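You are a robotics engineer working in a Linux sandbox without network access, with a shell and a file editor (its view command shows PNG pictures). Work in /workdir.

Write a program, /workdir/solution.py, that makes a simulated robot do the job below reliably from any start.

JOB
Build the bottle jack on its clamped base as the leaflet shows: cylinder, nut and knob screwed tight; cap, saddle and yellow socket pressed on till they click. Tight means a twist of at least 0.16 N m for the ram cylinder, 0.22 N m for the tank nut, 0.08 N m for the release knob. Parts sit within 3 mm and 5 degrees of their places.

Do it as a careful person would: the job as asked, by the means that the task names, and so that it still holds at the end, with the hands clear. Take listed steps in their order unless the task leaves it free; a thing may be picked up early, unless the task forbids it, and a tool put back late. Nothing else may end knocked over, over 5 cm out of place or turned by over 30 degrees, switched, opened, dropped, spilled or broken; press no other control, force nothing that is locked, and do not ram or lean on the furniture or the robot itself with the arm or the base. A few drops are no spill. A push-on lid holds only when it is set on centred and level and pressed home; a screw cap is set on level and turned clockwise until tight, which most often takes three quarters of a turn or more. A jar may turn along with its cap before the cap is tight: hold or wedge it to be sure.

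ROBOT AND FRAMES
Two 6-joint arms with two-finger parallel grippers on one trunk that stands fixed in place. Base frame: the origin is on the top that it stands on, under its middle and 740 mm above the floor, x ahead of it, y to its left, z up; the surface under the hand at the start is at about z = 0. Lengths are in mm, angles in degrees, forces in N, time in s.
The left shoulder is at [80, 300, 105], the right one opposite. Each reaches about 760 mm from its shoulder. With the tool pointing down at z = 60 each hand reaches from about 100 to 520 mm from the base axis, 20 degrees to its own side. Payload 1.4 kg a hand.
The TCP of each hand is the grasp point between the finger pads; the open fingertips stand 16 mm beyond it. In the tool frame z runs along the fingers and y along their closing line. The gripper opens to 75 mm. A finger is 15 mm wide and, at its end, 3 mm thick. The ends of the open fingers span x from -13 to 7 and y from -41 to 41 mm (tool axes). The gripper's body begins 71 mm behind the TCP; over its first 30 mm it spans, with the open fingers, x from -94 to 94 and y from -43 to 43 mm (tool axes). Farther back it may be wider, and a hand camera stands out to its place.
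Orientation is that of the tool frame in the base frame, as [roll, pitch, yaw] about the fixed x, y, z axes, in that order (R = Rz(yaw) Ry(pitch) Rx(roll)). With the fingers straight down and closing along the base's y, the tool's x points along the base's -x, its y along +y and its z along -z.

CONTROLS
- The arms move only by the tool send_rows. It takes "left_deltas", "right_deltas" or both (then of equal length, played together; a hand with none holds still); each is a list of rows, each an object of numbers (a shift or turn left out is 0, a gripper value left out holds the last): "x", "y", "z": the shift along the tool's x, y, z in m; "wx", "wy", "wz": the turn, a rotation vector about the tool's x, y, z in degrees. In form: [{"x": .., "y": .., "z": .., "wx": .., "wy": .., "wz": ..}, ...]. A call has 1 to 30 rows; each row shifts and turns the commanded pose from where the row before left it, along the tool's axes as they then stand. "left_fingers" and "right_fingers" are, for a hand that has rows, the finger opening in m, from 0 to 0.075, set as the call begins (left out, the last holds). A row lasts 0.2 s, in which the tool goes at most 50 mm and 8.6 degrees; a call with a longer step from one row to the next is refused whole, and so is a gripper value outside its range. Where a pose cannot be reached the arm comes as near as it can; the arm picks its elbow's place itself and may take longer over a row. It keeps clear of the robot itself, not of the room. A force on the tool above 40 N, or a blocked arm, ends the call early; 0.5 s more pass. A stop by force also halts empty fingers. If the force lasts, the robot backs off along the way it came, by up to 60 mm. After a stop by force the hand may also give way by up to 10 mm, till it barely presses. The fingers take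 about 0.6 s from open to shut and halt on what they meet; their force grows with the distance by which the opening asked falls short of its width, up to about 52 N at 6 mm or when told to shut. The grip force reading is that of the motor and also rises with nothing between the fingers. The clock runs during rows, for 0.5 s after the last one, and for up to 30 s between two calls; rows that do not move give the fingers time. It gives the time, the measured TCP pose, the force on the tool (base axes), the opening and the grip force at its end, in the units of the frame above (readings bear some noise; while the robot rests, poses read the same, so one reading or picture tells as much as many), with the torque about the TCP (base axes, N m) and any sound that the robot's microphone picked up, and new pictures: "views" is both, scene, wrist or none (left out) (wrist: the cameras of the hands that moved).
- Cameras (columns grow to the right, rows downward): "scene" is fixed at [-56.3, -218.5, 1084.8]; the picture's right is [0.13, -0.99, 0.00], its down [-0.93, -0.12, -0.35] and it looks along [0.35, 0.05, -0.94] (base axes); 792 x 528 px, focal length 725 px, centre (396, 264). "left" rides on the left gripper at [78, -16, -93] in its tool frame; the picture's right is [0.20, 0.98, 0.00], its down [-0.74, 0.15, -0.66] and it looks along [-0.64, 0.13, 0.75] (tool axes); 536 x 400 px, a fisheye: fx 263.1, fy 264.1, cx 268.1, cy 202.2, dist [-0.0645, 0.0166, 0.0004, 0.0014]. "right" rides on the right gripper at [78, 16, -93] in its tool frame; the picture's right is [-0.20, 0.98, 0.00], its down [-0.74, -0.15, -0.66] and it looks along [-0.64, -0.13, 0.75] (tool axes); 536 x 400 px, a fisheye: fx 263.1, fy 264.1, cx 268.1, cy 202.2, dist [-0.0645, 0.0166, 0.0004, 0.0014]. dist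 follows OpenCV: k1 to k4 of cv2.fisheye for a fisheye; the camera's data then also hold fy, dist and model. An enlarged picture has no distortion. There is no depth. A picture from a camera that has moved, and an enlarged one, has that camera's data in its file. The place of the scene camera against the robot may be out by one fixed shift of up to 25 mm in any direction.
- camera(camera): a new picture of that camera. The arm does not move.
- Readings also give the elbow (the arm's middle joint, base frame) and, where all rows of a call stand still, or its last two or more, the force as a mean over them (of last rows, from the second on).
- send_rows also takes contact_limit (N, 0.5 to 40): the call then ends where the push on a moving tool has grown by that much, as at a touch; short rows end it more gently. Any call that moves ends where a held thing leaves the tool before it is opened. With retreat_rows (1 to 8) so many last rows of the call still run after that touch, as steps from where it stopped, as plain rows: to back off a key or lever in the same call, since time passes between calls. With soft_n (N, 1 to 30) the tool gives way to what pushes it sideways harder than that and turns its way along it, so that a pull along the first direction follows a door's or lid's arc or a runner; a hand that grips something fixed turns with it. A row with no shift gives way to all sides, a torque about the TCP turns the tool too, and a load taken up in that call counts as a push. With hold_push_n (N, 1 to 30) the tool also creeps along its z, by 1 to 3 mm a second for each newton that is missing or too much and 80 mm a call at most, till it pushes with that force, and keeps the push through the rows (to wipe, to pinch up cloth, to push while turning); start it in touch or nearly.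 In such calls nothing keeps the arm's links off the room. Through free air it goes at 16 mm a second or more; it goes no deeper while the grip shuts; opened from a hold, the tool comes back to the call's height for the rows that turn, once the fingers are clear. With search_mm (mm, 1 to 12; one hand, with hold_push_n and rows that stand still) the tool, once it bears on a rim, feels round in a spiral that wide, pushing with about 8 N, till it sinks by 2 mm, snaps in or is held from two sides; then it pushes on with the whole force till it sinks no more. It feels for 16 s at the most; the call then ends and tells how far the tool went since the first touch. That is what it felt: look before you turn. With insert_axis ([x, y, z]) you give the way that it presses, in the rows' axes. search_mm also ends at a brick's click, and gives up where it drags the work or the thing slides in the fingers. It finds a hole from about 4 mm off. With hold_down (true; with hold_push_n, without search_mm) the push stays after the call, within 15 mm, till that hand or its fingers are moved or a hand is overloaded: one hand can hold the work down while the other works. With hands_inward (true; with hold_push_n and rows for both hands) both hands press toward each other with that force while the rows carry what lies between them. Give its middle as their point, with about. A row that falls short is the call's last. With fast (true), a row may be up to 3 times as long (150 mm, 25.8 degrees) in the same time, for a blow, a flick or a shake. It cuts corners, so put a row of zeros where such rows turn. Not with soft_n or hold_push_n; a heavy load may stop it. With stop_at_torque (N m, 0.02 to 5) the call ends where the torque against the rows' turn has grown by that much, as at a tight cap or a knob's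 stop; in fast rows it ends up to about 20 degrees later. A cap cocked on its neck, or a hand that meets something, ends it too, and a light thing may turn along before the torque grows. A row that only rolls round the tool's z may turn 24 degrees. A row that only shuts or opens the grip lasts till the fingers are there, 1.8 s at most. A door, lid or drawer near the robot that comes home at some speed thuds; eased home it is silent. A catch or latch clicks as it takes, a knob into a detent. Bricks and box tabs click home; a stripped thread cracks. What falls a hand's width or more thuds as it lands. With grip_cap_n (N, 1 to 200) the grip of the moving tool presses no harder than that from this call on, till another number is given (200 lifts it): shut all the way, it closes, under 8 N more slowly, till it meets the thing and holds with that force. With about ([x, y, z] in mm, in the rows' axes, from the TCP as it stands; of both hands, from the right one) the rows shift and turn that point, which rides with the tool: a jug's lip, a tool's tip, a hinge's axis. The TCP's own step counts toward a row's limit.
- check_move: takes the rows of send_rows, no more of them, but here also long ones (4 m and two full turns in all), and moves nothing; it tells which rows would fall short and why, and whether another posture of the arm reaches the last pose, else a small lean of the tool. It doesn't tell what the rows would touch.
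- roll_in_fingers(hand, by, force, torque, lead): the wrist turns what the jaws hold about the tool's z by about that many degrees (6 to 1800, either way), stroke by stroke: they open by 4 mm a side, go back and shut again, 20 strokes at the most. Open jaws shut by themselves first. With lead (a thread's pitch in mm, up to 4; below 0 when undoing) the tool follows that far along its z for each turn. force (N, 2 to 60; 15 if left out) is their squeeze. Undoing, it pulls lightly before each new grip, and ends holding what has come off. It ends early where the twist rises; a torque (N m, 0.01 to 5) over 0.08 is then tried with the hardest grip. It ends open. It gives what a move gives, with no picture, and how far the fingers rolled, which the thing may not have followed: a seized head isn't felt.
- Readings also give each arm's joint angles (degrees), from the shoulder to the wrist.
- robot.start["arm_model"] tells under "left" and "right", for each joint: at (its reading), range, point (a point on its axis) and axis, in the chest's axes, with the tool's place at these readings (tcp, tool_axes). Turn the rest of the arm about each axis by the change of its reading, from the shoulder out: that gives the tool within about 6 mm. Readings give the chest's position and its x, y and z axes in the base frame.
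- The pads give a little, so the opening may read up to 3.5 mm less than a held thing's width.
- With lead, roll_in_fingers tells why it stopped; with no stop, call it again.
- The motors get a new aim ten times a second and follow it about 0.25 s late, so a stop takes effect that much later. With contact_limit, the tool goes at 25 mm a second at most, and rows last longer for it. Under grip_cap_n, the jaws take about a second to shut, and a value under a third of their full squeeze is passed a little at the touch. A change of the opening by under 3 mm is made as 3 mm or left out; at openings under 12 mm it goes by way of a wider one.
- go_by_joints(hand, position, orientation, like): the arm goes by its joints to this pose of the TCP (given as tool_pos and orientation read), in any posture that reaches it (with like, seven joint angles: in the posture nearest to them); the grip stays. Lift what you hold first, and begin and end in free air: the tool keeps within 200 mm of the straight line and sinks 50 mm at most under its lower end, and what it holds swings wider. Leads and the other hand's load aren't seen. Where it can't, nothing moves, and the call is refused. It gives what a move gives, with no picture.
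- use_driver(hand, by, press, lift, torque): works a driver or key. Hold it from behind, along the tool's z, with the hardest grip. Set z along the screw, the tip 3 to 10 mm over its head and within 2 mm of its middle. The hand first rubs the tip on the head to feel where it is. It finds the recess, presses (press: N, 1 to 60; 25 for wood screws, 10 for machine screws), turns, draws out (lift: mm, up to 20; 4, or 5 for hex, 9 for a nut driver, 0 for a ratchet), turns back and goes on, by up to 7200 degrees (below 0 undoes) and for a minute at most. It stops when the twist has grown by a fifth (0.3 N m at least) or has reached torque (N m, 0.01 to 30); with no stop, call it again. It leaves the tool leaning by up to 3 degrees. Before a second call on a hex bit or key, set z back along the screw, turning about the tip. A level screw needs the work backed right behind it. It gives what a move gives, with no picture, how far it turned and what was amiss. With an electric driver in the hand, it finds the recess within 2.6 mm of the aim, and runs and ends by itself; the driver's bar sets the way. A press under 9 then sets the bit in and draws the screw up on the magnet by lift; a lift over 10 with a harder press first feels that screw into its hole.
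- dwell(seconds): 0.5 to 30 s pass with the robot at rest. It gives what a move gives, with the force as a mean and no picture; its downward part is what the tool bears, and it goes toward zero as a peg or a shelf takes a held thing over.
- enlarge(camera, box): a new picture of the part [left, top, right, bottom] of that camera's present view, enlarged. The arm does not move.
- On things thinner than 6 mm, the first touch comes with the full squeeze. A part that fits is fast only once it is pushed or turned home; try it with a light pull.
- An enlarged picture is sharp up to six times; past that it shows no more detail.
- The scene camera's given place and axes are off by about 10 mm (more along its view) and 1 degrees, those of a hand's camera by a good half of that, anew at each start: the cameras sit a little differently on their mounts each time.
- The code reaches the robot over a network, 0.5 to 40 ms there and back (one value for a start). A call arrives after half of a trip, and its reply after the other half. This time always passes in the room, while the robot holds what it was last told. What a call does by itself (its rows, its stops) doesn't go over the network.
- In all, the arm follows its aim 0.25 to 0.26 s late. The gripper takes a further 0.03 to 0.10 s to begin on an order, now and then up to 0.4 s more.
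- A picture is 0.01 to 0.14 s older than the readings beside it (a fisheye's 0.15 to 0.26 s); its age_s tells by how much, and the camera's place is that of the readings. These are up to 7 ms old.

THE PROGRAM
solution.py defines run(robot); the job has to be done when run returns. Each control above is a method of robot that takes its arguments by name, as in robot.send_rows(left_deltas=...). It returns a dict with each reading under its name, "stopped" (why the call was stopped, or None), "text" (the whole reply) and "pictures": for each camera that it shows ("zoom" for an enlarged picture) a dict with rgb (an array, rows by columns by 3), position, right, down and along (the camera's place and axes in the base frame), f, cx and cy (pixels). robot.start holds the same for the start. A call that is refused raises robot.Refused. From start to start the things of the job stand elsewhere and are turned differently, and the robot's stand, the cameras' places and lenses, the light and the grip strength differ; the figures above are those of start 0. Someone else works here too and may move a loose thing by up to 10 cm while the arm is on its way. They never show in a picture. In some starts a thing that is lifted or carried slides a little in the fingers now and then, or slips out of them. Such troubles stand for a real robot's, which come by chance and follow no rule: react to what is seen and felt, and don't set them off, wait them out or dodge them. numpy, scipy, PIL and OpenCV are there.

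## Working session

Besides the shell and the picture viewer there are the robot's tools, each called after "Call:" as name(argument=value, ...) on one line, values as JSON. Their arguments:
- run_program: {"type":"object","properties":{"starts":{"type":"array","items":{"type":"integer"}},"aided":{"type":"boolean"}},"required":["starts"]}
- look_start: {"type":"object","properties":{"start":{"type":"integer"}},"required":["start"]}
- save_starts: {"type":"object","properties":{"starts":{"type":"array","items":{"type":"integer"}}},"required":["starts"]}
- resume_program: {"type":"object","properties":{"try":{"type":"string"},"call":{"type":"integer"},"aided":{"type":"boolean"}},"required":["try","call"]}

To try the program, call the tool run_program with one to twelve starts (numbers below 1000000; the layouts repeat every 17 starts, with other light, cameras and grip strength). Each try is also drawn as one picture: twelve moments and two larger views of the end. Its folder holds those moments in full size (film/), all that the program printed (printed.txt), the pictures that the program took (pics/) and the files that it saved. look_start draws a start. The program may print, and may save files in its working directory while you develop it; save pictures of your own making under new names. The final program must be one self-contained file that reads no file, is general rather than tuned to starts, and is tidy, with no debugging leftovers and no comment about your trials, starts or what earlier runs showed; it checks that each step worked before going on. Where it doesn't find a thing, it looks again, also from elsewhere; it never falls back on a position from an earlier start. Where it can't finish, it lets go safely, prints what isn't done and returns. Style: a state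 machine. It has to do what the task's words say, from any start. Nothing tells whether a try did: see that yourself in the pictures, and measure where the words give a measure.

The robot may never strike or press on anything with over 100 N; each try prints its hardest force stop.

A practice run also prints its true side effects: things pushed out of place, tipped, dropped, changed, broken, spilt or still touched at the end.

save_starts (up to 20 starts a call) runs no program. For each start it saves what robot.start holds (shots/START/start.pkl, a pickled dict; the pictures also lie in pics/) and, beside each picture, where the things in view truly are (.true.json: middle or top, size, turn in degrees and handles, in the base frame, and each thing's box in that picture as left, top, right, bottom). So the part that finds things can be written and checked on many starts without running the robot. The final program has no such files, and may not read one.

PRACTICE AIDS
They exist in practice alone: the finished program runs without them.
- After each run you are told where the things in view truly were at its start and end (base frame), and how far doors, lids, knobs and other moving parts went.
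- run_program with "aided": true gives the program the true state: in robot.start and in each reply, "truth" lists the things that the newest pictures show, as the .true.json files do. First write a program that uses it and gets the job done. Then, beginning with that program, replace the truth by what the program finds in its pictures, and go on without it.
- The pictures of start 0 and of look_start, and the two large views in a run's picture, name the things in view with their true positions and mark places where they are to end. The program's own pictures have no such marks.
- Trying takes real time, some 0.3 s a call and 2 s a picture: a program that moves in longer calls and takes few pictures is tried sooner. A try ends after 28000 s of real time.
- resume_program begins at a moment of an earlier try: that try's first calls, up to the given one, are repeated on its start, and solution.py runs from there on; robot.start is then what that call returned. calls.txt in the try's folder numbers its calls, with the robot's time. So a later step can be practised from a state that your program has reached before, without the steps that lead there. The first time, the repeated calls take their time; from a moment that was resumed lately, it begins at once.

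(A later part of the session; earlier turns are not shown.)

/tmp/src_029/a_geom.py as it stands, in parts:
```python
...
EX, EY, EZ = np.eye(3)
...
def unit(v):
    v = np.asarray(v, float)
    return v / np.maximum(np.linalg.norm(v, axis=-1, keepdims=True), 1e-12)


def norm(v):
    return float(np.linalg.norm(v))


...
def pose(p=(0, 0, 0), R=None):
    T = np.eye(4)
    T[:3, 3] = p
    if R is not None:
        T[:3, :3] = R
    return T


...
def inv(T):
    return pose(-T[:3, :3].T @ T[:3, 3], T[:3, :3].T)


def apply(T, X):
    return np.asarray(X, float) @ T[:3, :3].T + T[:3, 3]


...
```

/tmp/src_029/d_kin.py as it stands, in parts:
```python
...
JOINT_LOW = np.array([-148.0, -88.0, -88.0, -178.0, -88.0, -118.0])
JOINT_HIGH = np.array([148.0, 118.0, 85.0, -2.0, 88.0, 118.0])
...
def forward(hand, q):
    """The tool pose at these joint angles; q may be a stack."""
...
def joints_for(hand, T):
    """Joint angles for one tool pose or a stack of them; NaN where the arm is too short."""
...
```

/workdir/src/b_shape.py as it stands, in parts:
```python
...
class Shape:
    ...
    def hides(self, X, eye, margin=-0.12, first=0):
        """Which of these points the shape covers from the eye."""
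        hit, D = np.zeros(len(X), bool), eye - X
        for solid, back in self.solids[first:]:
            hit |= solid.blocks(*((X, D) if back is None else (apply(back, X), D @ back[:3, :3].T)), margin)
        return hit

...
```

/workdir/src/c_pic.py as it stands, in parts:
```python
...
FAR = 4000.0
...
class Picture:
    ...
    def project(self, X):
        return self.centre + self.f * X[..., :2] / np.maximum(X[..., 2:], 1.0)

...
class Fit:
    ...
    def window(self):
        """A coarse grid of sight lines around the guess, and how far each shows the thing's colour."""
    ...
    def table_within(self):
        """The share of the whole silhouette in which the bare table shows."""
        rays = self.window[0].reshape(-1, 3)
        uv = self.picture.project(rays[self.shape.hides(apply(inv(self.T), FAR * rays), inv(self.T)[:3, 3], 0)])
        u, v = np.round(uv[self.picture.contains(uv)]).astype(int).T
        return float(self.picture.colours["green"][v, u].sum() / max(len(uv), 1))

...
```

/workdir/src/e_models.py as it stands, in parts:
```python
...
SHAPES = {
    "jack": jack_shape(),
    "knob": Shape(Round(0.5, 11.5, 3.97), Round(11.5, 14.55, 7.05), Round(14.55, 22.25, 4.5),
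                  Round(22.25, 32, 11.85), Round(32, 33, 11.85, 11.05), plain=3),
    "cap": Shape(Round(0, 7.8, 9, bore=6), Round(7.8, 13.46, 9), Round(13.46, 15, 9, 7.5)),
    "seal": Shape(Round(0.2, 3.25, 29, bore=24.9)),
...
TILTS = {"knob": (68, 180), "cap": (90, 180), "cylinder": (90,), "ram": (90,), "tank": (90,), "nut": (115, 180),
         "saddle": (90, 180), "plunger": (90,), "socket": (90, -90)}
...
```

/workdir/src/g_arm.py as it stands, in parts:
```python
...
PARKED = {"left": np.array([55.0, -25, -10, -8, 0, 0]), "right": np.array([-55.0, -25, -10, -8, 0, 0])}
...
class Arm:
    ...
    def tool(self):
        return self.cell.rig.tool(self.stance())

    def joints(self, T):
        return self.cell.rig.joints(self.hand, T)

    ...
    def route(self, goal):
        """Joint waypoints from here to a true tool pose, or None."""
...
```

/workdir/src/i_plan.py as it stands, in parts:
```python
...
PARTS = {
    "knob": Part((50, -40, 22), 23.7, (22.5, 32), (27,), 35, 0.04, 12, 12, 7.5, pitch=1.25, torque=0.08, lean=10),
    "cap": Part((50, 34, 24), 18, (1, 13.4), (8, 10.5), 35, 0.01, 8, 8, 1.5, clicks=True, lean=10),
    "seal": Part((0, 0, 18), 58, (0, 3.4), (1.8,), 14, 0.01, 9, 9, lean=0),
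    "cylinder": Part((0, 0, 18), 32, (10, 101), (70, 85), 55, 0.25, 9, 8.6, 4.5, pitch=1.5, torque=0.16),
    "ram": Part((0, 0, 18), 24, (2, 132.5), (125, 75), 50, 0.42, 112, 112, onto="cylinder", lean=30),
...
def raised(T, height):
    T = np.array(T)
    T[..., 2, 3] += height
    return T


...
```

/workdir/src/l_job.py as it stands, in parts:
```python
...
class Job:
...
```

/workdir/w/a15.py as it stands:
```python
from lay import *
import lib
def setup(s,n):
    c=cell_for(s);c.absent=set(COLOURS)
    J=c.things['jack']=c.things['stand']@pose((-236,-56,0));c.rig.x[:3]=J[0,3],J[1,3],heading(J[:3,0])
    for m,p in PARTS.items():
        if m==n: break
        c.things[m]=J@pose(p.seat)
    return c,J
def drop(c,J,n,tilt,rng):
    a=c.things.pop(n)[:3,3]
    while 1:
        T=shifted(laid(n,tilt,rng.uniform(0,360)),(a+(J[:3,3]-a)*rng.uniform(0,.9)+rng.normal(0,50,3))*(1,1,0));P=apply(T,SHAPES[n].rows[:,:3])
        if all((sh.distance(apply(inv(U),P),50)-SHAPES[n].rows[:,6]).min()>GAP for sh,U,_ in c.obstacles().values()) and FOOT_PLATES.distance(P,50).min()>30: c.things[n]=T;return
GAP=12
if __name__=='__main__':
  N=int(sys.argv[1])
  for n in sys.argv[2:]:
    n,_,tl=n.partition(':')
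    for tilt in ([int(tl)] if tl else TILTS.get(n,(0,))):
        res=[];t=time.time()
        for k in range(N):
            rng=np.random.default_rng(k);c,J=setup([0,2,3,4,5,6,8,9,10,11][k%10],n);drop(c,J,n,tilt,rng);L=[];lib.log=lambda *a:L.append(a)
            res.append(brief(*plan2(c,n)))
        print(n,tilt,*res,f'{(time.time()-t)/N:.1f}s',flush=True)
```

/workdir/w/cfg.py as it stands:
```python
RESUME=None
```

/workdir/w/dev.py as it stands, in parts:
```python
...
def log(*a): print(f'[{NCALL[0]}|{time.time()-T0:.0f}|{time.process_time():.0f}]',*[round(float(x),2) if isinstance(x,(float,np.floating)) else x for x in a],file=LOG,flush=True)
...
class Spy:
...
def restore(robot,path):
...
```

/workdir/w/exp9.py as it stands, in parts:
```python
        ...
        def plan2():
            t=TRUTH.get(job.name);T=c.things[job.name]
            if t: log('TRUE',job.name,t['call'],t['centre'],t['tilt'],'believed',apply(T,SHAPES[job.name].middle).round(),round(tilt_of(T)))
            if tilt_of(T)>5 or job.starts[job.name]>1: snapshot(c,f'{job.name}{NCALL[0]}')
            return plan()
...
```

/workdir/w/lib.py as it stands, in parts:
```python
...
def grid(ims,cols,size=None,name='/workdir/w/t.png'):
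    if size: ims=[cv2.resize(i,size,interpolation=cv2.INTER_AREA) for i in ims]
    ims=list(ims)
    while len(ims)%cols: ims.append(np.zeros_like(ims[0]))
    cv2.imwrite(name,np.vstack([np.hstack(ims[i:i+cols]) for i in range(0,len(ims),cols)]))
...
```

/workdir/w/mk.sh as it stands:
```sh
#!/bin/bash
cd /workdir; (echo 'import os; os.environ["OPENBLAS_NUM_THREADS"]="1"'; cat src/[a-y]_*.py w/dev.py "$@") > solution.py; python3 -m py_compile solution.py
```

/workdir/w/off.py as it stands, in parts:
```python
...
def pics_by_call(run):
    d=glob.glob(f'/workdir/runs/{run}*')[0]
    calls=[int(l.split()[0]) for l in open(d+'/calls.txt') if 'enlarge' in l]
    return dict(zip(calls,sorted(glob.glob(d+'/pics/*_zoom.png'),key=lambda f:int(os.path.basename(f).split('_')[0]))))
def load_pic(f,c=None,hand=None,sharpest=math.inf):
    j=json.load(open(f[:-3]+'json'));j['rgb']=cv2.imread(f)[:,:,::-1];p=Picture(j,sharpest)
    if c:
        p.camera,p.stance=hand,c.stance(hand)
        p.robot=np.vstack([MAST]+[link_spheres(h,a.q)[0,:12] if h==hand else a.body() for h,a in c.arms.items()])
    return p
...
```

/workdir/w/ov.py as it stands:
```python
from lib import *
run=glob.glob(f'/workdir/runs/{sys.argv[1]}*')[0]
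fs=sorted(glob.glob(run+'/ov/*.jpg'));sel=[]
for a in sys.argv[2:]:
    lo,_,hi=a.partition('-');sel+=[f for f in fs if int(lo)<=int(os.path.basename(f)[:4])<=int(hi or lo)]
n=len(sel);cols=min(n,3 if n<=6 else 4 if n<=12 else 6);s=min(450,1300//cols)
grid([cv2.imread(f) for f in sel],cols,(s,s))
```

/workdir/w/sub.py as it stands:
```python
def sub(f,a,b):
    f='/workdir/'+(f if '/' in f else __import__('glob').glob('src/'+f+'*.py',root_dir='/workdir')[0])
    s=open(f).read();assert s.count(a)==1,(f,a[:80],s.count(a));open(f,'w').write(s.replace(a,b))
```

```bash
cd /workdir; w/lg 032_start153 158 186 | cut -c1-175 | grep -v examine | grep -v '> r 3 '; grep -ah 'left the tool' runs/02[4-9]*/log.txt runs/03[12]*/log.txt | grep -a ' > ' | sed -E 's/tilt.*stopped/ /; s/\(.*//' | tr -s ' ' | cut -c1-100
```

```text
158 > l 30 328.1 [77.9 -74. 106.4] tilt [30.2 -16.8] F [0.8 -1.2 1.] L [-0.9 2.7 -11.9] Tz -0.02 w 75.0 0.1
159 > l 3 329.2 [75.5 -76.2 96.5] tilt [29.1 -17.8] F [0.1 0.4 0.8] L [1.1 0.2 -1.6] Tz 0.03 w 75.0 0.0
160 locate knob left [(0.86, [274.0, -66.0, -22.0], 0), (0.86, [275.0, -65.0, 33.0], 180), (0.53, [264.0, -53.0, -18.0], 42), (0.5, [286.0, -46.0, -9.0], 56)]
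160 STATE locate knob
162 > l 30 347.4 [-426.5 -187.9 316.] tilt [-28.4 22.2] F [-1.3 2. 2.7] L [-6.6 -1. 0.5] Tz -0.07 w 75.0 0.1
163 > l 3 348.5 [-426.4 -192.9 317.2] tilt [-29.1 21.8] F [-0. 0.4 1.5] L [-1.4 -1.1 -0.9] Tz -0.01 w 75.0 0.1
164 > r 18 352.6 [162.5 -116.2 71.5] tilt [-31.9 15.3] F [0.8 -0.5 1.1] L [-1.7 -0.2 -1.6] Tz -0.03 w 0.0 12.5
165 locate knob right [(0.77, [275.0, -64.0, 33.0], 180), (0.68, [275.0, -64.0, -21.0], 0), (0.51, [292.0, -52.0, 3.0], 68), (0.09, [244.0, -56.0, 3.0], 68)]
166 > r 30 360.4 [176.8 -46.4 141.3] tilt [-32.6 -13.] F [1.4 -0.1 0.7] L [0.3 -1.1 -0.5] Tz -0.03 w 0.0 12.3
167 locate knob right [(0.71, [272.0, -65.0, 33.0], 180), (0.58, [272.0, -64.0, -25.0], 5), (0.47, [285.0, -58.0, -13.0], 28), (0.37, [292.0, -52.0, 3.0], 68)]
167 STATE plan knob
167 PLAN knob -1000.0 [] False
167 PLAN knob -1000.0 [] False
167 PLAN knob -1000.0 [] False
167 PLAN knob -1000.0 [] False
167 PLAN knob -1000.0 [] True
167 PLAN knob -15.43 [('right', 135, np.float64(18.0), [124.0, -125.0, 17.0], 100, 0), ('right', 40, np.float64(37.0), [328.0, -5.0, 22.0], 0, np.int64(120))] True
167 PLAN knob -15.43 [('right', 135, np.float64(18.0), [124.0, -125.0, 17.0], 100, 0), ('right', 40, np.float64(37.0), [328.0, -5.0, 22.0], 0, np.int64(120))] True
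167 STATE take knob
169 > r 28 379.7 [131.4 -120.8 39.9] tilt [-27.8 29.2] F [1.7 0.9 0.8] L [-0.1 -1.2 -0.3] Tz -0.01 w 40.0 0.1
170 sight right knob 0.57 0.83 0.99 [0.9 0.92 1.15 0.08 -0.07 -0.] 0.87
171 > r 5 381.4 [122.9 -112.8 27.8] tilt [-28. 29.3] F [-0.8 -1.7 0.6] L [1.9 0.7 -0.6] Tz -0.01 w 40.0 0.0
172 sight right knob 0.46 0.84 0.96 [1.72 1.09 -0.37 -0.09 -0.01 0.] 0.89
173 > r 7 383.5 [113.6 -103.8 17.4] tilt [-27.9 29.3] F [-2. -1.8 1.4] L [2.4 0.3 -0.7] Tz -0.02 w 40.0 0.1
177 > r 4 388.2 [111. -99. 17.5] tilt [-28.6 29.5] F [0.6 0.6 -0.2] L [0.4 -0.6 -0.4] Tz 0.01 w 40.0 0.0
179 sight right knob 0.49 0.71 0.82 [1.56 2.08 -0.43 0.24 -0.13 0.07] 0.87
181 > r 6 393.2 [106. -93.2 51.5] tilt [-0. -0.] F [0. -0.1 -2.2] L [2.1 1.5 4.5] Tz 0.03 w 22.7 31.3
182 held knob 0.54 0.67 0.85 [0.5 0.11 -0.25 -1.68 1.58 -0.03] 0.87
182 STATE carry knob
183 > r 30 401.9 [146.1 -205. 88.6] tilt [-7.7 56.7] F [-0.6 0.3 -0.2] L [-40.6 -11.3 -57.3] Tz 0.0 w 0.2 0.0 stopped in row 29 (right hand): the held thing left the tool; the
183 SETBACK carry stopped in row 29 (right hand): the held thing left the tool; the commanded pose is now the measured one
183 STATE recover knob
184 > r 0 seconds=1 403.4 [146. -205. 88.6] tilt [-7.7 56.7] F [-0.4 0.1 -0.2] L [-0.1 0. 0.] Tz -0.03 w 0.2 0.1 heard: thud, thud
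184 STATE locate knob
185 STATE seek knob
186 wide scene
[628|1161|61] > l 22 1112.9 [ 27. -12.6 129.4] in row 22 
[635|1129|67] > r 22 1130.3 [ 13.5 14.4 136.6] in row 22 
[682|1209|59] > l 3 cap=35 fingers=0.0 1159.9 [ -0.4 0.4 123.7] in row 3 
[661|1217|72] > l 22 1183.5 [ 28.3 -6.1 130.7] in row 22 
[641|1110|62] > l 4 1136.2 [-36. -0.9 116.3] in row 4 
[570|1008|118] > l 4 1045.4 [-115.9 -76.2 39.1] in row 4 
[728|1237|63] > l 3 cap=45 fingers=0.0 1205.4 [ -0.4 1.2 122.7] in row 2 
[853|1438|78] > r 4 1386.4 [-187.2 -96.5 24.1] in row 4 
[883|1486|86] > r 4 1437.2 [-187.5 -96.6 33. ] in row 4 
[772|1272|70] > r 23 1274.3 [-170.7 -3.9 147. ] in row 5 
[781|1278|62] > l 16 1274.8 [ 59.9 -51.7 145.1] in row 6 
[633|1150|72] > l 6 1047.0 [ -26.2 -125.1 25.9] in row 6 
[784|1452|75] > l 22 1295.2 [-13.8 102.9 74.6] in row 6 
[475|821|54] > l 4 841.1 [-209.5 1.9 39.7] in row 4 
[98|207|20] > l 15 190.8 [102.2 -83.1 52.3] in row 7 
[655|1111|83] > l 6 1146.1 [ 36.3 -224. 16.2] in row 6 
[84|187|23] > r 6 162.8 [ 150.4 -112.4 19.5] in row 6 
[137|298|40] > r 29 266.3 [136. -89.4 48.7] in row 8 
[183|434|84] > r 30 401.9 [ 146.1 -205. 88.6] in row 29 
```

```bash
cd /workdir/w; cat > a24.py <<'E'
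from a15 import *
lib.log=lambda *a:None
def carry(c,n,a,b):
    arm=a.arm
    for h,x in c.arms.items(): x.q=PARKED[h].copy();x.held=None
    arm.q=arm.joints(raised(a.tool(),a.lift+4));arm.held,arm.grip,arm.width=n,inv(a.grasp),a.width;c.reply=dict(c.reply);c.reply[arm.hand+'_gripper_width']=a.width
    T=c.things.pop(n);t=time.time();p=arm.route(raised(b.tool(),b.lift));t=time.time()-t;c.things[n]=T;arm.held=None
    if p is None: return 'none'
    P=(forward(arm.hand,np.vstack([np.linspace(x,y,20) for x,y in zip(p,p[1:])]))@arm.grip@np.r_[SHAPES[n].middle,1])[:,:3]
    return f'{P[:,2].max()-max(P[0,2],P[-1,2]):.0f}/{np.linalg.norm(np.diff(P,axis=0),axis=1).sum()/10:.0f}'
if sys.argv[1]=='n':
  for s in map(int,sys.argv[2:]):
    o=[]
    for n in PARTS:
        c,J=setup(s,n)
        if n in c.things: o.append(n[:3]+' '+'+'.join(carry(c,n,*leg) for leg in plan2(c,n)[0]))
    print(s,*o,sep=' | ',flush=True)
else:
  for n in sys.argv[2:]:
    for tilt in TILTS[n]:
        o=[]
        for k in range(8):
            c,J=setup([0,2,3,4,5,6,8,9,10,11][k],n);drop(c,J,n,tilt,np.random.default_rng(k));o.append('+'.join(carry(c,n,*leg) for leg in plan2(c,n)[0]))
        print(n,tilt,*o,sep=' | ',flush=True)
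E
python3 a24.py n 0 2 3 4 5 6 8 9 10 11 > /tmp/o1 & python3 a24.py d knob plunger nut tank; wait; cat /tmp/o1
```

```text
knob | 68 | 26/27 | 63/25 | 75/71 | 100/54+54/23 | 118/52+258/79 | 63/23 | 0/5+25/20 | 32/23
knob | 180 | 109/27+60/26 | 91/57+100/63 | 164/68+52/26+199/59 | 133/57+24/26 | 139/54+61/31 | 26/15+63/26 | 192/54+22/24 | 29/15+27/25
plunger | 90 | 211/65 | 0/13+202/87 | 92/36+317/87 | 203/76+59/35 | 154/56 | 25/27+120/45 | 206/63 | 207/86
nut | 115 | 61/16+140/59 | 37/20+50/41 | 94/49+29/20+55/37 | 137/67+28/12+50/38 | 32/26+56/38 | 250/95+53/42 | 220/68+142/34+87/36 | 388/115+26/18+39/65
nut | 180 | 70/35+296/101+26/32 | 0/9+60/22+50/37 | 68/47+39/23+55/40 | 309/91+295/92+84/37 | 72/38+44/21+56/40 | 292/93+21/14+53/36 | 294/69+196/65+52/34 | 298/110+29/13+47/38
tank | 90 | 28/48 | 114/52 | 119/49 | 192/66 | 24/32 | 71/41 | 74/51 | 34/46
0 | kno 24/17 | cap 55/21 | sea 250/69 | cyl 5/12 | ram 28/22 | tan 26/42 | nut 56/40 | sad 56/35 | plu 256/63 | soc 166/51
2 | kno 19/15 | cap 1/17 | sea 205/86 | cyl 143/55 | ram 22/25 | tan 22/37 | nut 50/44 | sad 22/54 | plu 133/51 | soc 19/21
3 | kno 316/75 | cap 219/75 | sea 324/94 | cyl 217/52 | ram 26/23 | tan 108/39 | nut 65/46 | sad 54/32 | plu 137/52 | soc 21/25
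4 | kno 63/42 | cap 23/17 | sea 87/56 | cyl 222/78 | ram 23/25 | tan 23/32 | nut 22/32 | sad 32/57 | plu 150/56 | soc 27/23
5 | kno 54/38 | cap 26/11 | sea 107/67 | cyl 57/30 | ram 26/29 | tan 25/47 | nut 140/57 | sad 56/33 | plu 106/59 | soc 27/31
6 | kno 23/17 | cap 164/64 | sea 81/49 | cyl 93/44 | ram 25/23 | tan 57/34 | nut 53/43 | sad 40/51 | plu 163/54 | soc 26/27
8 | kno 96/24 | cap 23/16 | sea 92/45 | cyl 217/66 | ram 56/27 | tan 24/41 | nut 52/34 | sad 53/34 | plu 107/44 | soc 50/30
9 | kno 19/24 | cap 214/67 | sea 121/64 | cyl 22/19 | ram 21/26 | tan 25/46 | nut 47/38 | sad 48/35 | plu 138/59 | soc 7/41
10 | kno 19/11 | cap 59/35 | sea 198/66 | cyl 131/71 | ram 48/26 | tan 21/43 | nut 253/97+47/38 | sad 21/43 | plu 138/58 | soc 21/35
11 | kno 87/38 | cap 54/25 | sea 229/91 | cyl 26/21 | ram 28/25 | tan 27/36 | nut 59/36 | sad 25/33 | plu 150/52 | soc 111/57+50/28
```

```bash
cd /workdir/w; python3 - <<'E'
from sub import sub
sub('g_arm','''    def route(self, goal):
        """Joint waypoints from here to a true tool pose, or None."""''','''    def carried(self, q):
        """Where the middle of the held part is at each of these joint angles."""
        return (forward(self.hand, q) @ self.grip @ np.r_[SHAPES[self.held].middle, 1])[:, :3]

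    def low_ways(self, q0, q1):
        """Choices of waypoints that carry the held part about level, over or round what may stand between."""
        q = np.linspace(q0, q1, 6)
        at = self.carried(q)
        bow = np.outer(np.sin(np.linspace(0, math.pi, 6)), unit(np.cross(at[-1] - at[0], EZ)))
        for rise, detour in itertools.product((15, 35, 60, 90, 130), (0, -70, 70, -140, 140)):
            T = forward(self.hand, q)
            T[:, :3, 3] += np.linspace(at[0], at[-1], 6) + rise * EZ + detour * bow - at
            vias = joints_for(self.hand, T)
            if np.isfinite(vias).all() and np.abs(np.diff(vias, axis=0)).max() < 70:
                yield list(np.clip(vias, JOINT_LOW, JOINT_HIGH))

    def swing_of(self, path):
        """How high and far a path swings the held part."""
        at = self.carried(np.vstack([np.linspace(a, b, 8) for a, b in zip(path, path[1:])]))
        return at[:, 2].max() + np.linalg.norm(np.diff(at, axis=0), axis=1).sum() / 6

    def route(self, goal):
        """Joint waypoints from here to a true tool pose, or None. A held part is carried as low as it can be."""''')
sub('g_arm','''        known = {}
        for wanted in (28, 12):''','''        if self.held is not None:
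            options = sorted([*options, *self.low_ways(q0, q1)], key=lambda vias: self.swing_of([q0, *vias, q1]))
        known = {}
        for wanted in (28, 12):''')
E
sed -i "s#sum()/10:.0f}'#sum()/10:.0f}'+f' {t:.0f}s'*(t>2)#" a24.py
python3 a24.py n 0 2 3 4 5 6 8 9 10 11 > /tmp/o1 & python3 a24.py d knob plunger nut tank; wait; cat /tmp/o1
```

```text
knob | 68 | 15/26 | 15/11 | 60/36 | 35/41+15/15 | 118/52+60/46 | 15/11 | 0/5+15/19 | 15/25
knob | 180 | 66/27+15/17 | 91/57+35/41 | 90/52+35/23+15/31 | 60/45+15/23 | 90/55+35/40 | 15/10+15/15 | 35/28+24/23 | 15/9+15/22
plunger | 90 | 15/35 | 0/13+128/62 | 15/27+15/48 | 91/48+15/29 | 35/39 | 25/27+15/27 | 60/37 | 60/48
nut | 115 | 15/9+35/32 | 15/21+22/42 | 94/49+15/12+24/39 | 131/68+15/7+22/40 | 16/22+15/44 | 96/69+24/42 | 220/68 3s+15/18+36/33 | 296/105+26/18+15/55
nut | 180 | 15/28+35/36+16/37 | 0/9+15/12+22/46 | 15/40+36/24+15/45 | 36/61+35/52+37/34 | 15/33+15/7+25/40 | 90/55+15/11+24/38 | 294/69+15/18+15/38 | 295/110+15/9+35/37
tank | 90 | 15/42 | 35/32 | 35/34 | 15/41 | 24/32 | 15/41 | 15/46 | 15/44
0 | kno 15/16 | cap 15/23 | sea 37/49 | cyl 5/12 | ram 28/22 | tan 15/38 | nut 25/43 | sad 25/33 | plu 15/29 | soc 107/47
2 | kno 1/12 | cap 60/27 | sea 62/51 | cyl 35/47 | ram 15/27 | tan 15/38 | nut 35/42 | sad 15/50 | plu 15/41 | soc 2/25
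3 | kno 35/25 | cap 219/75 | sea 293/105 | cyl 60/27 | ram 15/27 | tan 14/24 | nut 35/43 | sad 54/32 | plu 15/42 | soc 2/23
4 | kno 15/34 | cap 15/15 | sea 37/55 | cyl 60/49 | ram 15/29 | tan 4/37 | nut 37/36 | sad 1/55 | plu 35/48 | soc 8/22
5 | kno 54/38 | cap 15/8 | sea 107/67 | cyl 15/37 | ram 7/35 | tan 15/46 | nut 35/32 | sad 25/31 | plu 19/49 | soc 27/31
6 | kno 15/15 | cap 71/54 | sea 41/57 | cyl 35/37 | ram 12/24 | tan 10/35 | nut 15/48 | sad 15/29 | plu 15/33 | soc 12/29
8 | kno 15/11 | cap 0/14 | sea 76/42 | cyl 60/45 | ram 15/25 | tan 15/39 | nut 35/36 | sad 23/33 | plu 35/32 | soc 15/29
9 | kno 15/23 | cap 214/67 | sea 60/52 | cyl 13/20 | ram 21/26 | tan 15/42 | nut 21/40 | sad 21/33 | plu 60/47 | soc 7/41
10 | kno 10/10 | cap 35/36 | sea 198/66 | cyl 91/55 | ram 21/25 | tan 0/50 | nut 83/49+21/45 | sad 15/43 | plu 15/31 | soc 15/33
11 | kno 15/30 | cap 34/29 | sea 65/63 | cyl 26/21 | ram 4/27 | tan 15/38 | nut 26/39 | sad 2/35 | plu 15/43 | soc 111/57+5/21
```

```bash
cd /workdir; grep -c low_ways src/g_arm.py; w/lg 032_start153 86 160 | grep -E 'examine|wide|found' | cut -c1-200; cd w; python3 ov.py 032_start153 87-106
```

```text
2
87 wide scene
89 wide right
90 examine right knob [251.35 -109.33 3.94] [(0.42, 0.13, 0.88, 68), (0.14, 0.29, 0.9, 68)]
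93 wide left
94 examine left knob [253.07 -112.58 2.71] [(0.39, 0.2, 0.88, 68), (0.23, 0.18, 1.0, 68), (0.16, -0.26, 1.0, 68)]
98 wide right
99 examine right knob [253.8 -109.74 2.81] [(0.44, -0.25, 1.0, 68), (0.31, -0.33, 0.89, 0), (0.17, -0.15, 1.0, 68), (0.25, -0.37, 1.0, 68), (0.18, -0.48, 1.0, 68)]
103 wide left
104 examine left knob [254.45 -109.43 4.5] [(0.47, 0.21, 0.91, 68), (0.3, 0.24, 0.99, 68), (0.18, -0.22, 1.0, 68)]
105 wide scene
106 examine scene knob [253.68 -109.98 3.25] [(0.55, 0.54, 1.0, 68), (0.3, 0.34, 1.0, 0), (0.23, 0.41, 1.0, 68), (0.15, 0.26, 1.0, 68), (0.19, 0.08, 0.88, 68)]
108 wide left
109 examine left knob [253.45 -111.77 3.38] [(0.38, 0.6, 0.88, 68), (0.25, 0.44, 0.94, 68)]
112 wide right
114 examine right knob [253.35 -108.57 4.52] [(0.46, 0.62, 0.97, 68), (0.24, 0.56, 0.95, 68), (0.21, 0.17, 0.97, 68)]
116 examine right knob [251.91 -108.95 2.75] [(0.61, 0.82, 1.0, 68), (0.46, 0.87, 1.0, 68), (0.28, 0.8, 1.0, 180), (0.24, 0.79, 1.0, 68), (0.25, 0.6, 1.0, 68)]
119 examine right knob [251.86 -109.04 2.84] [(0.6, 0.8, 1.0, 68), (0.26, 0.82, 1.0, 68), (0.29, 0.75, 1.0, 68), (0.28, 0.74, 1.0, 180), (0.24, 0.62, 1.0, 68)]
121 examine right knob [254.03 -108.68 4.55] [(0.55, 0.62, 0.88, 68), (0.33, 0.52, 0.92, 68), (0.13, 0.22, 0.92, 68)]
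140 wide scene
141 examine scene knob [261.48 -54.63 -0.39] [(0.46, 0.59, 1.0, 0), (0.29, 0.48, 1.0, 68), (0.22, 0.28, 1.0, 68), (0.2, 0.28, 1.0, 68), (0.16, 0.28, 1.0, 68)]
143 wide right
144 examine right knob [273.98 -65.39 32.79] [(0.64, -1.16, 1.0, 180), (0.37, -1.2, 1.0, 0), (0.19, -1.19, 0.89, 68), (0.15, -1.14, 0.88, 68), (0.15, -1.23, 0.87, 68)]
147 wide left
148 examine left knob [273.26 -66.07 33.25] [(0.58, -0.43, 1.0, 180), (0.35, -0.64, 1.0, 0), (0.18, -0.38, 0.74, 68), (0.19, -0.88, 0.68, 68), (0.15, -1.13, 0.87, 68)]
151 examine right knob [274.76 -64.81 33.05] [(0.64, 0.58, 1.0, 180), (0.22, 0.4, 1.0, 68), (0.3, 0.16, 1.0, 0), (0.15, -0.05, 0.91, 68), (0.13, -0.21, 0.88, 68)]
153 examine right knob [273.4 -65.37 32.88] [(0.56, 0.44, 1.0, 180), (0.32, 0.43, 1.0, 68), (0.27, 0.27, 1.0, 68), (0.21, 0.31, 1.0, 68), (0.13, 0.21, 0.8, 68)]
155 examine right knob [273.9 -65.73 33.21] [(0.54, 0.62, 1.0, 180), (0.32, 0.56, 1.0, 68), (0.21, 0.48, 1.0, 68), (0.23, 0.44, 1.0, 68), (0.19, 0.31, 1.0, 68)]
160 examine left knob [274.74 -65.41 33.02] [(0.52, 0.59, 0.94, 180), (0.35, 0.54, 0.93, 68), (0.26, 0.51, 0.81, 68), (0.2, 0.57, 0.65, 68), (0.26, 0.38, 0.85, 68)]
```

View /workdir/w/t.png

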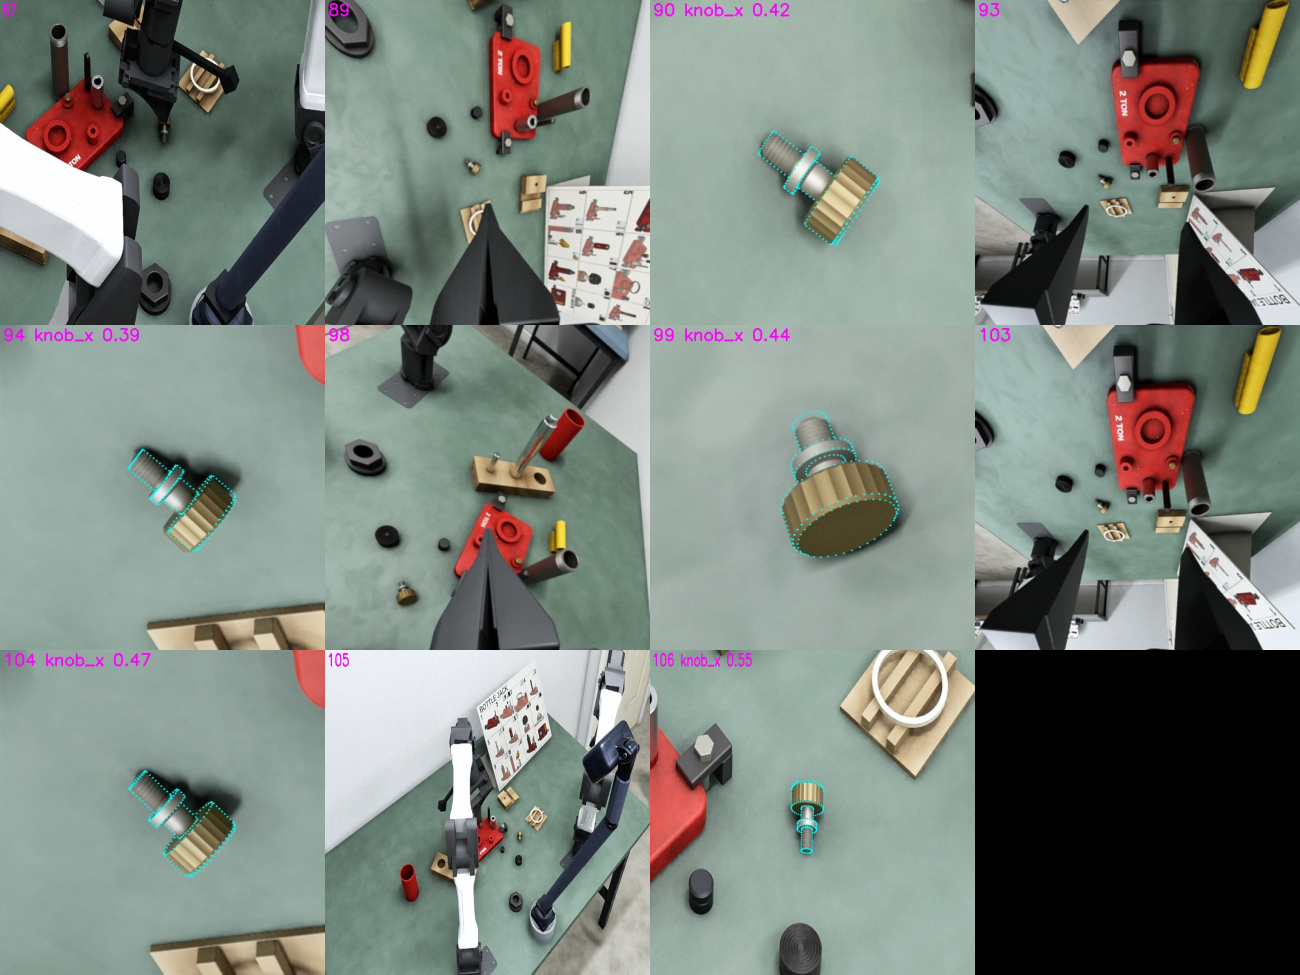

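```bash
cd /workdir/w; python3 - <<'E'
from off import *
P=pics_by_call('032_start153');ims=[]
for k in (90,99,144,148,153):
    p=load_pic(P[k]);c=p.colours
    ims+=[p.rgb[:,:,::-1]]
    ims+=[(np.dstack([0*c['green'],c['green'],c['tan']])*255).astype(np.uint8)]
    print(k,np.median(p.rgb.reshape(-1,3),0),(c['green']>.8).mean())
grid(ims[::2]+ims[1::2],5,(260,260))
E
```

```text
90 [130. 154. 139.] 0.9459964635776342
99 [130. 148. 139.] 0.8978127088438405
144 [121. 140. 128.] 0.855406967030519
148 [123. 139. 132.] 0.7915355591445756
153 [104. 117. 105.] 0.7631571619514368
```

View /workdir/w/t.png

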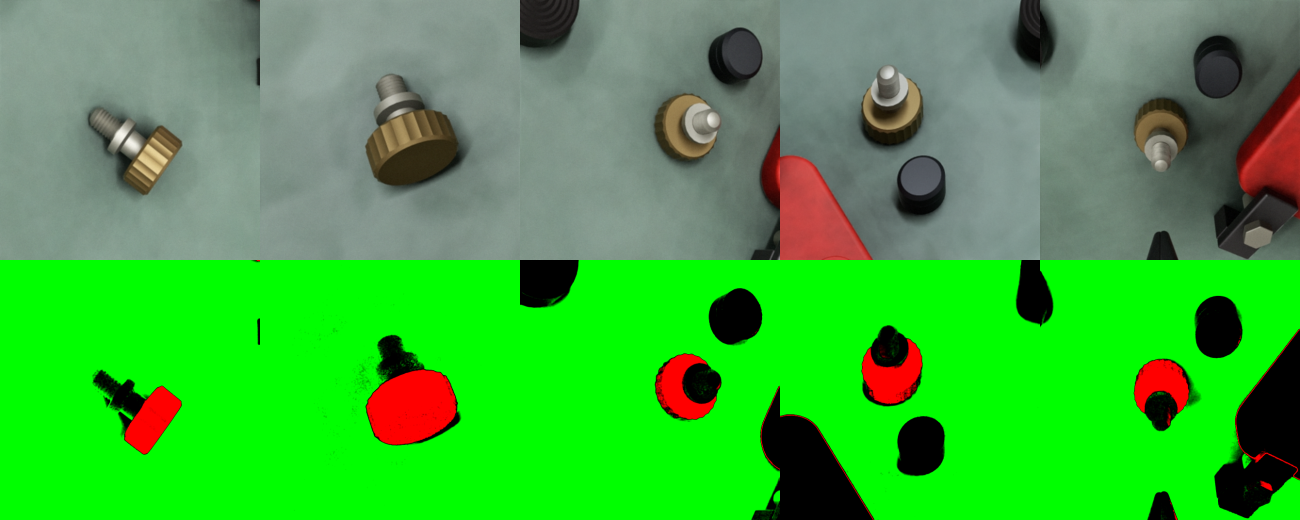

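```bash
cd /workdir/w; python3 - <<'E'
from sub import sub
sub('c_p','''        rays = self.window[0].reshape(-1, 3)
        uv = self.picture.project(rays[self.shape.hides(apply(inv(self.T), FAR * rays), inv(self.T)[:3, 3], 0)])''','''        X = FAR * self.window[0].reshape(-1, 3)
        uv = self.picture.project(X[self.shape.hides(apply(inv(self.T), X), inv(self.T)[:3, 3], 0)])''')
E
grep -n 'project(.*ray' ../src/*.py
cat > exp10.py <<'E'
def run(robot):
    global find_seat
    import glob
    robot=Spy(robot)
    c=restore(robot,RESUME);job=Job(robot);job.cell=job.finder.cell=c
    fs=find_seat
    find_seat=lambda *a:fs(*a)@pose(BIAS)
    job.run(job.next_part)
    log('END',job.cell.built)
E
echo "RESUME='/workdir/runs/032_start148/state_socket.pkl';BIAS=(0,-1.5,0)" > cfg.py; ./mk.sh w/cfg.py w/exp10.py
```

```text
(no output)
```

Call:
resume_program(try="032_start148", call=1013)

```text
start 148: the program ran to its end; ended at 1997 s after 129 calls; force stops 0; side effects: none; picture: runs/033_start148/film.png
truly, at the start (base frame, mm): tank seal middle [277.0, -324.0, 14.0], turned -86.0 degrees; jack ram middle [282.0, 139.0, 77.0], turned -73.0 degrees; oil tank middle [184.0, -58.0, 50.0], turned -169.0 degrees; pump plunger middle [226.0, 122.0, 36.0], turned -73.0 degrees; overload valve cap middle [440.0, -374.0, 8.0], turned 158.0 degrees; release knob middle [406.0, -420.0, 17.0], turned -67.0 degrees; ram cylinder middle [403.0, 20.0, 56.0], turned -36.0 degrees; tank nut middle [509.0, 217.0, 12.0], turned 94.0 degrees; jack saddle middle [247.0, -237.0, 8.0], turned -118.0 degrees; handle socket middle [477.0, -69.0, 16.0], turned -112.0 degrees; valve stand middle [380.0, -300.0, 11.0], turned -90.0 degrees; seal rest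 middle [277.0, -324.0, 6.0], turned -86.0 degrees; tube rack middle [288.0, 142.0, 13.0], turned -73.0 degrees; leaflet middle [593.0, -401.0, 133.0], turned -86.0 degrees
truly, at the end (base frame, mm): tank seal middle [324.0, -64.0, 20.0], turned -15.0 degrees; jack ram middle [324.0, -64.0, 89.0], turned -90.0 degrees; oil tank middle [324.0, -64.0, 72.0], turned -128.0 degrees; pump plunger middle [322.0, -156.0, 54.0], turned -120.0 degrees; overload valve cap middle [358.0, -114.0, 32.0], turned -94.0 degrees; release knob middle [284.0, -114.0, 39.0], turned -49.0 degrees; ram cylinder middle [324.0, -64.0, 74.0], turned -5.0 degrees; tank nut middle [324.0, -64.0, 133.0], turned 40.0 degrees; jack saddle middle [324.0, -64.0, 160.0], turned -147.0 degrees; handle socket middle [327.0, -157.0, 90.0], turned -90.0 degrees; seal rest middle [277.0, -324.0, 6.0], turned -86.0 degrees; valve stand middle [380.0, -300.0, 11.0], turned -90.0 degrees
fasten: the socket does not click
The jack is built.
```

```bash
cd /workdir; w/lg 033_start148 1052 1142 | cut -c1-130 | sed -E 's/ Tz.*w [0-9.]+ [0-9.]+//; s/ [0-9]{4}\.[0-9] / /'
```

```text
1052 > r 3 [91.8 2.8 86.3] tilt [0. -0.2] F [-1.9 -1.6 -1.9] L [0.7 2.4 2.1]
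1053 > r 3 [90.9 3.2 85.6] tilt [0.1 -0.3] F [-1.4 -1. -1.4] L [0.9 1.6 1.5]
1054 > r 3 [90.9 3.2 85.7] tilt [0.1 -0.3] F [-0.7 -0.8 -1.] L [1.1 0.8 1.4]
1055 > r 3 [90.9 3.4 85.5] tilt [0.1 -0.3] F [-0.6 -0.2 -1.2] L [0.7 0.7 1.6]
1056 > r 3 [90.9 3.4 85.5] tilt [0.1 -0.3] F [-0.2 -0.2 -0.7] L [0.6 -0.2 1.6]
1057 > r 3 [92.5 3.3 84.9] tilt [0. -0.2] F [1.3 1.7 -0.5] L [0.5 0.8 2.2]
1058 > r 3 [92.5 3.3 84.8] tilt [0. -0.2] F [-0.5 -0.2 -0.9] L [0.8 1.1 2.3]
1059 > r 3 [92.2 2.9 85.1] tilt [0. -0.2] F [-1.3 -1.4 -1.5] L [1.5 0.9 2.]
1060 > r 3 [91.6 3.9 84.7] tilt [0.1 -0.3] F [-0.3 -0.4 -0.5] L [0.8 1. 1.1]
1061 > r 3 [91.6 3.9 84.7] tilt [0.1 -0.3] F [-0.7 -0.2 -0.9] L [0.2 0.9 1.1]
1062 > r 3 [92. 3.7 84.] tilt [0. -0.3] F [1.5 0.6 -0.1] L [0. 0.9 1.8]
1063 > r 3 [92. 3.3 83.2] tilt [0. -0.2] F [2. 0.8 0.] L [-0. 1.2 1.3]
1064 > r 3 [91.7 3.6 83.] tilt [0. -0.3] F [0.7 -0.1 0.1] L [-0.2 1.1 0.2]
1065 > r 3 [91.8 2.5 80.7] tilt [0. -0.2] F [1.2 -0.3 0.] L [0.7 1.1 1.2]
1065 entered [0.03 -0.87 6.67] [91.74 3.37 74.04]
1066 > r 3 [91.7 2.6 78.9] tilt [0. -0.2] F [1.2 -0. 0.4] L [0.4 1.1 0.8]
1067 > r 3 [91.9 2.3 76.9] tilt [0. -0.2] F [0.5 -0. 0.3] L [0.6 1.2 0.8]
1068 > r 3 [91.9 2.6 74.9] tilt [-0. -0.3] F [0.2 -0.2 0.2] L [0.3 1.1 0.8]
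1069 > r 3 [92. 2.5 73.8] tilt [0. -0.3] F [1.7 0.5 1.8] L [0.2 1.3 -0.1]
1070 > r 3 [92. 2.5 73.6] tilt [0.1 -0.5] F [1.5 0.1 2.2] L [0.4 1.1 -2.]
1071 > r 3 [92. 2.6 73.5] tilt [0.1 -0.5] F [0.7 0.4 4.1] L [0.2 1.2 -3.9]
1072 held socket 0.81 0.76 0.81 [0.08 -0.02 -0.11 0.01 -0.02 0.02] 0.94
1072 stalled [0.24 -0.66 -0.61] -0.0
1072 STATE fasten socket
1073 > r 4 [93.4 1.8 72.8] tilt [-0.5 0.2] F [-2. -1.2 4.3] L [-3.7 -3. -10.]
1074 > r 28 [92.8 1.9 73.] tilt [-0.2 -0.2] F [-1.7 -0.6 1.6] L [-0.2 -1.1 -4.2]
1075 > r 4 [92.2 2.5 73.4] tilt [-0.2 -0.] F [-0.2 0.1 -0.6] L [1.1 1. 0.7]
1076 > r 6 [93.6 1.5 72.6] tilt [-0.5 0.4] F [-0.3 0. 7.4] L [-5.7 -4.2 -13.6]
1077 > r 28 [92.8 2.3 73.3] tilt [-0.2 -0.] F [-0.6 -0.6 1.8] L [-0.8 -0.7 -4.6]
1078 > r 4 [92.5 2.5 73.5] tilt [-0.2 0.1] F [-0.8 -0.8 -0.9] L [1.4 0.8 0.8]
1079 > r 6 [93.7 1.6 72.4] tilt [-0.4 0.2] F [1.6 0.4 9.5] L [-7.6 -6. -17.1]
1080 > r 29 [93.3 3. 73.5] tilt [-0.3 -0.3] F [-0.3 -0.6 2.9] L [-1.1 -0.8 -5.1]
1081 > r 4 [92.8 3. 73.7] tilt [-0.3 -0.1] F [-0.4 -1. -1.7] L [1. 1. 0.9]
1082 > r 7 [93.9 1.5 72.2] tilt [-0.6 0.4] F [-0.8 -0.4 9.7] L [-9.8 -7.3 -20.3]
1083 > r 30 [92.9 2.9 73.2] tilt [-0.2 -0.3] F [0.5 -0.1 2.8] L [-1.7 -0.1 -5.]
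1084 > r 4 [92.8 2.7 73.6] tilt [-0.2 -0.2] F [1.4 0. 0.1] L [1.2 1.1 0.5]
1085 > r 8 [94.4 1.3 71.9] tilt [-0.6 0.2] F [-0.8 -0.8 12.4] L [-11.5 -8.7 -23.7]
1086 > r 4 [94.5 1.3 71.7] tilt [-0.7 0.3] F [-1.1 -0.4 15.5] L [-13.9 -10.3 -28.8]
1087 > r 3 [94.8 1.4 71.5] tilt [-0.8 0.3] F [-0.5 -0.4 16.8] L [-16.1 -12.1 -32.2]
1088 > r 3 [94.7 1.3 71.2] tilt [-0.7 0.2] F [0.7 -0.3 19.8] L [-18.3 -13.8 -35.5]
1089 > r 3 [95. 1.3 71.] tilt [-0.8 0.2] F [0.5 0.1 21.6] L [-20.6 -15.5 -39.]
1090 > r 3 [95.4 0.4 69.9] tilt [-0.9 0.4] F [-0.2 -0.2 22.8] L [-22.1 -17.2 -41.4]
1091 > r 3 [96. -0.5 68.2] tilt [-1.1 0.6] F [0.2 -0.6 24.1] L [-23.8 -18.4 -43.9]
1092 > r 3 [96.6 -0.6 66.] tilt [-1.4 0.9] F [0.2 0.1 26.4] L [-26.7 -19.7 -46.4]
1093 > r 4 [96.6 -0.6 65.5] tilt [-1.3 0.7] F [0. -0.1 30.6] L [-29.6 -21.4 -51.1]
1094 > r 3 [96.8 -0.9 65.1] tilt [-1.2 0.5] F [0.8 0.7 32.4] L [-31.7 -23.6 -54.4]
1094 SETBACK fasten the socket does not click
1094 STATE recover socket
1095 > r 0 seconds=1 [96.8 -0.9 65.1] tilt [-1.2 0.5] F [0.3 0. 32.1] L [-31.7 -23.6 -54.4]
1096 > r 14 [94.3 2.1 72.9] tilt [-0.2 -0.5] F [0.5 -0.2 4.2] L [-2.4 -1.5 -7.2]
1097 > r 3 [95.2 2. 72.7] tilt [-0.5 -0.5] F [-1.3 -0.8 3.2] L [-4.5 -3.6 -8.9]
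1098 > r 3 [95.7 1.1 73.1] tilt [-0.9 0.4] F [-1.1 -0.7 0.6] L [-6.6 -4.3 -4.7]
1099 > r 4 [96.5 -1.5 78.3] tilt [-1.2 1.1] F [-0.6 0.6 -1.9] L [-6.2 -4.7 0.8]
1100 > r 4 [100.9 -7.4 89.] tilt [-2.3 2.6] F [-0.1 -0.1 -1.7] L [-0. -1.3 2.1]
1101 > r 4 [98.6 -1.4 95.8] tilt [-1.8 1.] F [0.5 0.3 -0.8] L [0.6 0.2 2.5]
1102 held socket 0.8 0.74 0.81 [-0.12 -0.02 0.18 -0.02 0.31 0.03] 0.93
1103 held socket 0.81 0.74 0.83 [0.02 -0.07 -0.06 -0.13 0.02 -0.01] 0.93
1103 STATE carry socket
1104 > r 4 [94.9 4.3 96.6] tilt [-4.1 0.3] F [-2.6 -1.7 -2.7] L [0.3 1.1 1.6]
1105 held socket 0.8 0.72 0.83 [-0.04 0.03 0.06 0.01 0. -0.01] 0.92
1106 held socket 0.8 0.73 0.83 [-0.01 -0.05 -0.03 -0.09 0.03 0.01] 0.92
1107 jack right 0.7 0.56 [-0.07 0.11 0.21 -0.1 -0.01 0.03]
1108 > r 3 [91.1 2.5 90.7] tilt [-0.5 0.3] F [2.1 1.4 -0.7] L [0.7 0.8 2.8]
1109 > r 3 [91.5 3.4 89.9] tilt [-0.4 0.1] F [1.3 1.2 -0.1] L [0.9 0.2 1.9]
1110 held socket 0.8 0.79 0.81 [-0.05 0.06 0.09 0.11 0. -0.01] 0.96
1111 jack right 0.71 0.53 [0.12 0.13 0.19 -0.1 0.06 0.04]
1112 > r 3 [92.7 3.7 88.5] tilt [-0.3 0.1] F [0.8 0.9 -0.1] L [0.8 1. 2.]
1113 > r 3 [92.7 4.2 87.] tilt [-0.3 0.] F [0.9 0.8 0.2] L [0.3 1.3 2.2]
1114 > r 3 [92.7 3.7 85.8] tilt [-0.3 0.1] F [2.1 1.1 0.3] L [0.6 1.4 2.1]
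1115 > r 3 [92.5 3.6 85.8] tilt [-0.3 0.1] F [-0.7 -0.9 -1.4] L [0.6 1.8 2.1]
1116 > r 3 [92.7 3.2 84.9] tilt [-0.3 0.1] F [2.1 0.5 -0.1] L [0.9 2.8 1.7]
1117 > r 3 [92.5 3.2 85.] tilt [-0.3 0.2] F [-1.6 -1.1 -1.2] L [1.5 3.1 1.7]
1118 > r 3 [91.7 4.6 85.1] tilt [-0.3 0.1] F [-2.3 -1.4 -2.] L [0.5 2.8 1.5]
1119 > r 3 [91.6 4.3 84.4] tilt [-0.3 0.1] F [2.2 0.8 0.] L [-0.2 2.4 2.2]
1120 > r 3 [91.6 4.3 84.4] tilt [-0.3 0.1] F [0.6 -0. -0.7] L [-0.9 2. 2.2]
1121 > r 3 [91.9 2.4 83.7] tilt [-0.3 0.3] F [1.7 0.5 -0.5] L [0.2 1.9 3.]
1122 > r 3 [91.8 2.9 83.1] tilt [-0.3 0.2] F [0.3 0.2 -0.4] L [0.8 1.8 2.3]
1123 > r 3 [91.8 3. 83.] tilt [-0.3 0.2] F [1.6 0.4 1.1] L [1.5 1.6 1.1]
1124 > r 3 [91.8 3. 82.8] tilt [-0.3 0.2] F [-0.7 -0.4 0.2] L [1.9 1.8 0.]
1125 > r 3 [92. 2.8 82.5] tilt [-0.3 0.2] F [0.1 -0. 0.9] L [2.4 2.4 -1.]
1126 > r 3 [92.2 3. 82.3] tilt [-0.4 0.2] F [-0.6 -0.6 1.1] L [3.1 2.3 -2.1]
1127 > r 3 [91.7 4.6 80.8] tilt [-0.4 0.1] F [-1.1 -0.5 0.3] L [2. 2.1 -1.9]
1127 entered [-0.33 1.01 6.83] [91.99 3.62 73.92]
1128 > r 3 [91.8 4.6 77.1] tilt [-0.4 0.] F [0.2 -0.2 0.2] L [2. 1.6 -0.6]
1129 > r 3 [91.9 4.5 75.7] tilt [-0.4 0.] F [-0.1 -0.4 0.2] L [1.8 1.3 -1.2]
1130 > r 3 [91.8 4.6 73.7] tilt [-0.4 0.] F [1.2 0.5 2.2] L [1.4 1.1 -1.2]
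1131 > r 3 [91.9 4.3 73.6] tilt [-0.2 -0.3] F [0.6 0.4 2.6] L [1.5 1.3 -3.2]
1132 > r 3 [92. 4. 73.4] tilt [-0.1 -0.5] F [1.2 0.5 4.2] L [1.7 1.2 -5.]
1133 held socket 0.81 0.75 0.81 [0.09 0.01 -0.07 0.08 -0.02 -0.02] 0.93
1133 stalled [0.03 0.51 -0.61] -0.0
1133 STATE fasten socket
1134 > r 4 [93.4 3.4 72.8] tilt [-0.4 -0.4] F [0.8 -0.4 5.7] L [-5. -3.6 -10.3]
1135 > r 28 [93. 3.7 73.2] tilt [-0.3 -0.4] F [1.2 0.2 2.9] L [-2.1 -0.5 -4.4] heard: snap
1136 > r 4 [92.8 3.8 73.4] tilt [-0.3 -0.3] F [-1.4 -0.6 -0.4] L [0.2 1.3 0.7]
1137 > r 3 [93.2 3.9 73.4] tilt [-0.4 -0.4] F [0.4 -0.3 0.4] L [0.1 -0. -0.]
1138 > r 3 cap=200 fingers=0.029 [93.2 4. 73.4] tilt [-0.4 -0.4] F [0.8 0.1 0.8] L [-0. 0.1 -0.]
1139 > r 7 [95.8 7. 132.3] tilt [-3.7 10.4] F [0.1 -0.5 -1.6] L [0.2 0. 3.6]
1139 STATE check socket
1140 jack right 0.69 0.5 [0.55 0.01 -0.38 -0.03 0.04 -0.1]
1141 sight right socket 0.82 0.89 1.0 [-0.93 -1.2 -3.85 0.63 -0.01 0.12] 0.97
1141 CHECK socket [-0.93 -1.2 -0.6 0.63 -0.01 0.12]
1141 STATE next_part socket
1141 SNAPSHOT None 1141
1141 STATE finish None
1142 > r 16 [401.9 -150.2 323.5] tilt [31.1 22.5] F [1.1 0.4 -0.6] L [-0.1 0.2 0.3]
1142 END ['knob', 'cap', 'seal', 'cylinder', 'ram', 'tank', 'nut', 'saddle', 'plunger', 'socket']
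```

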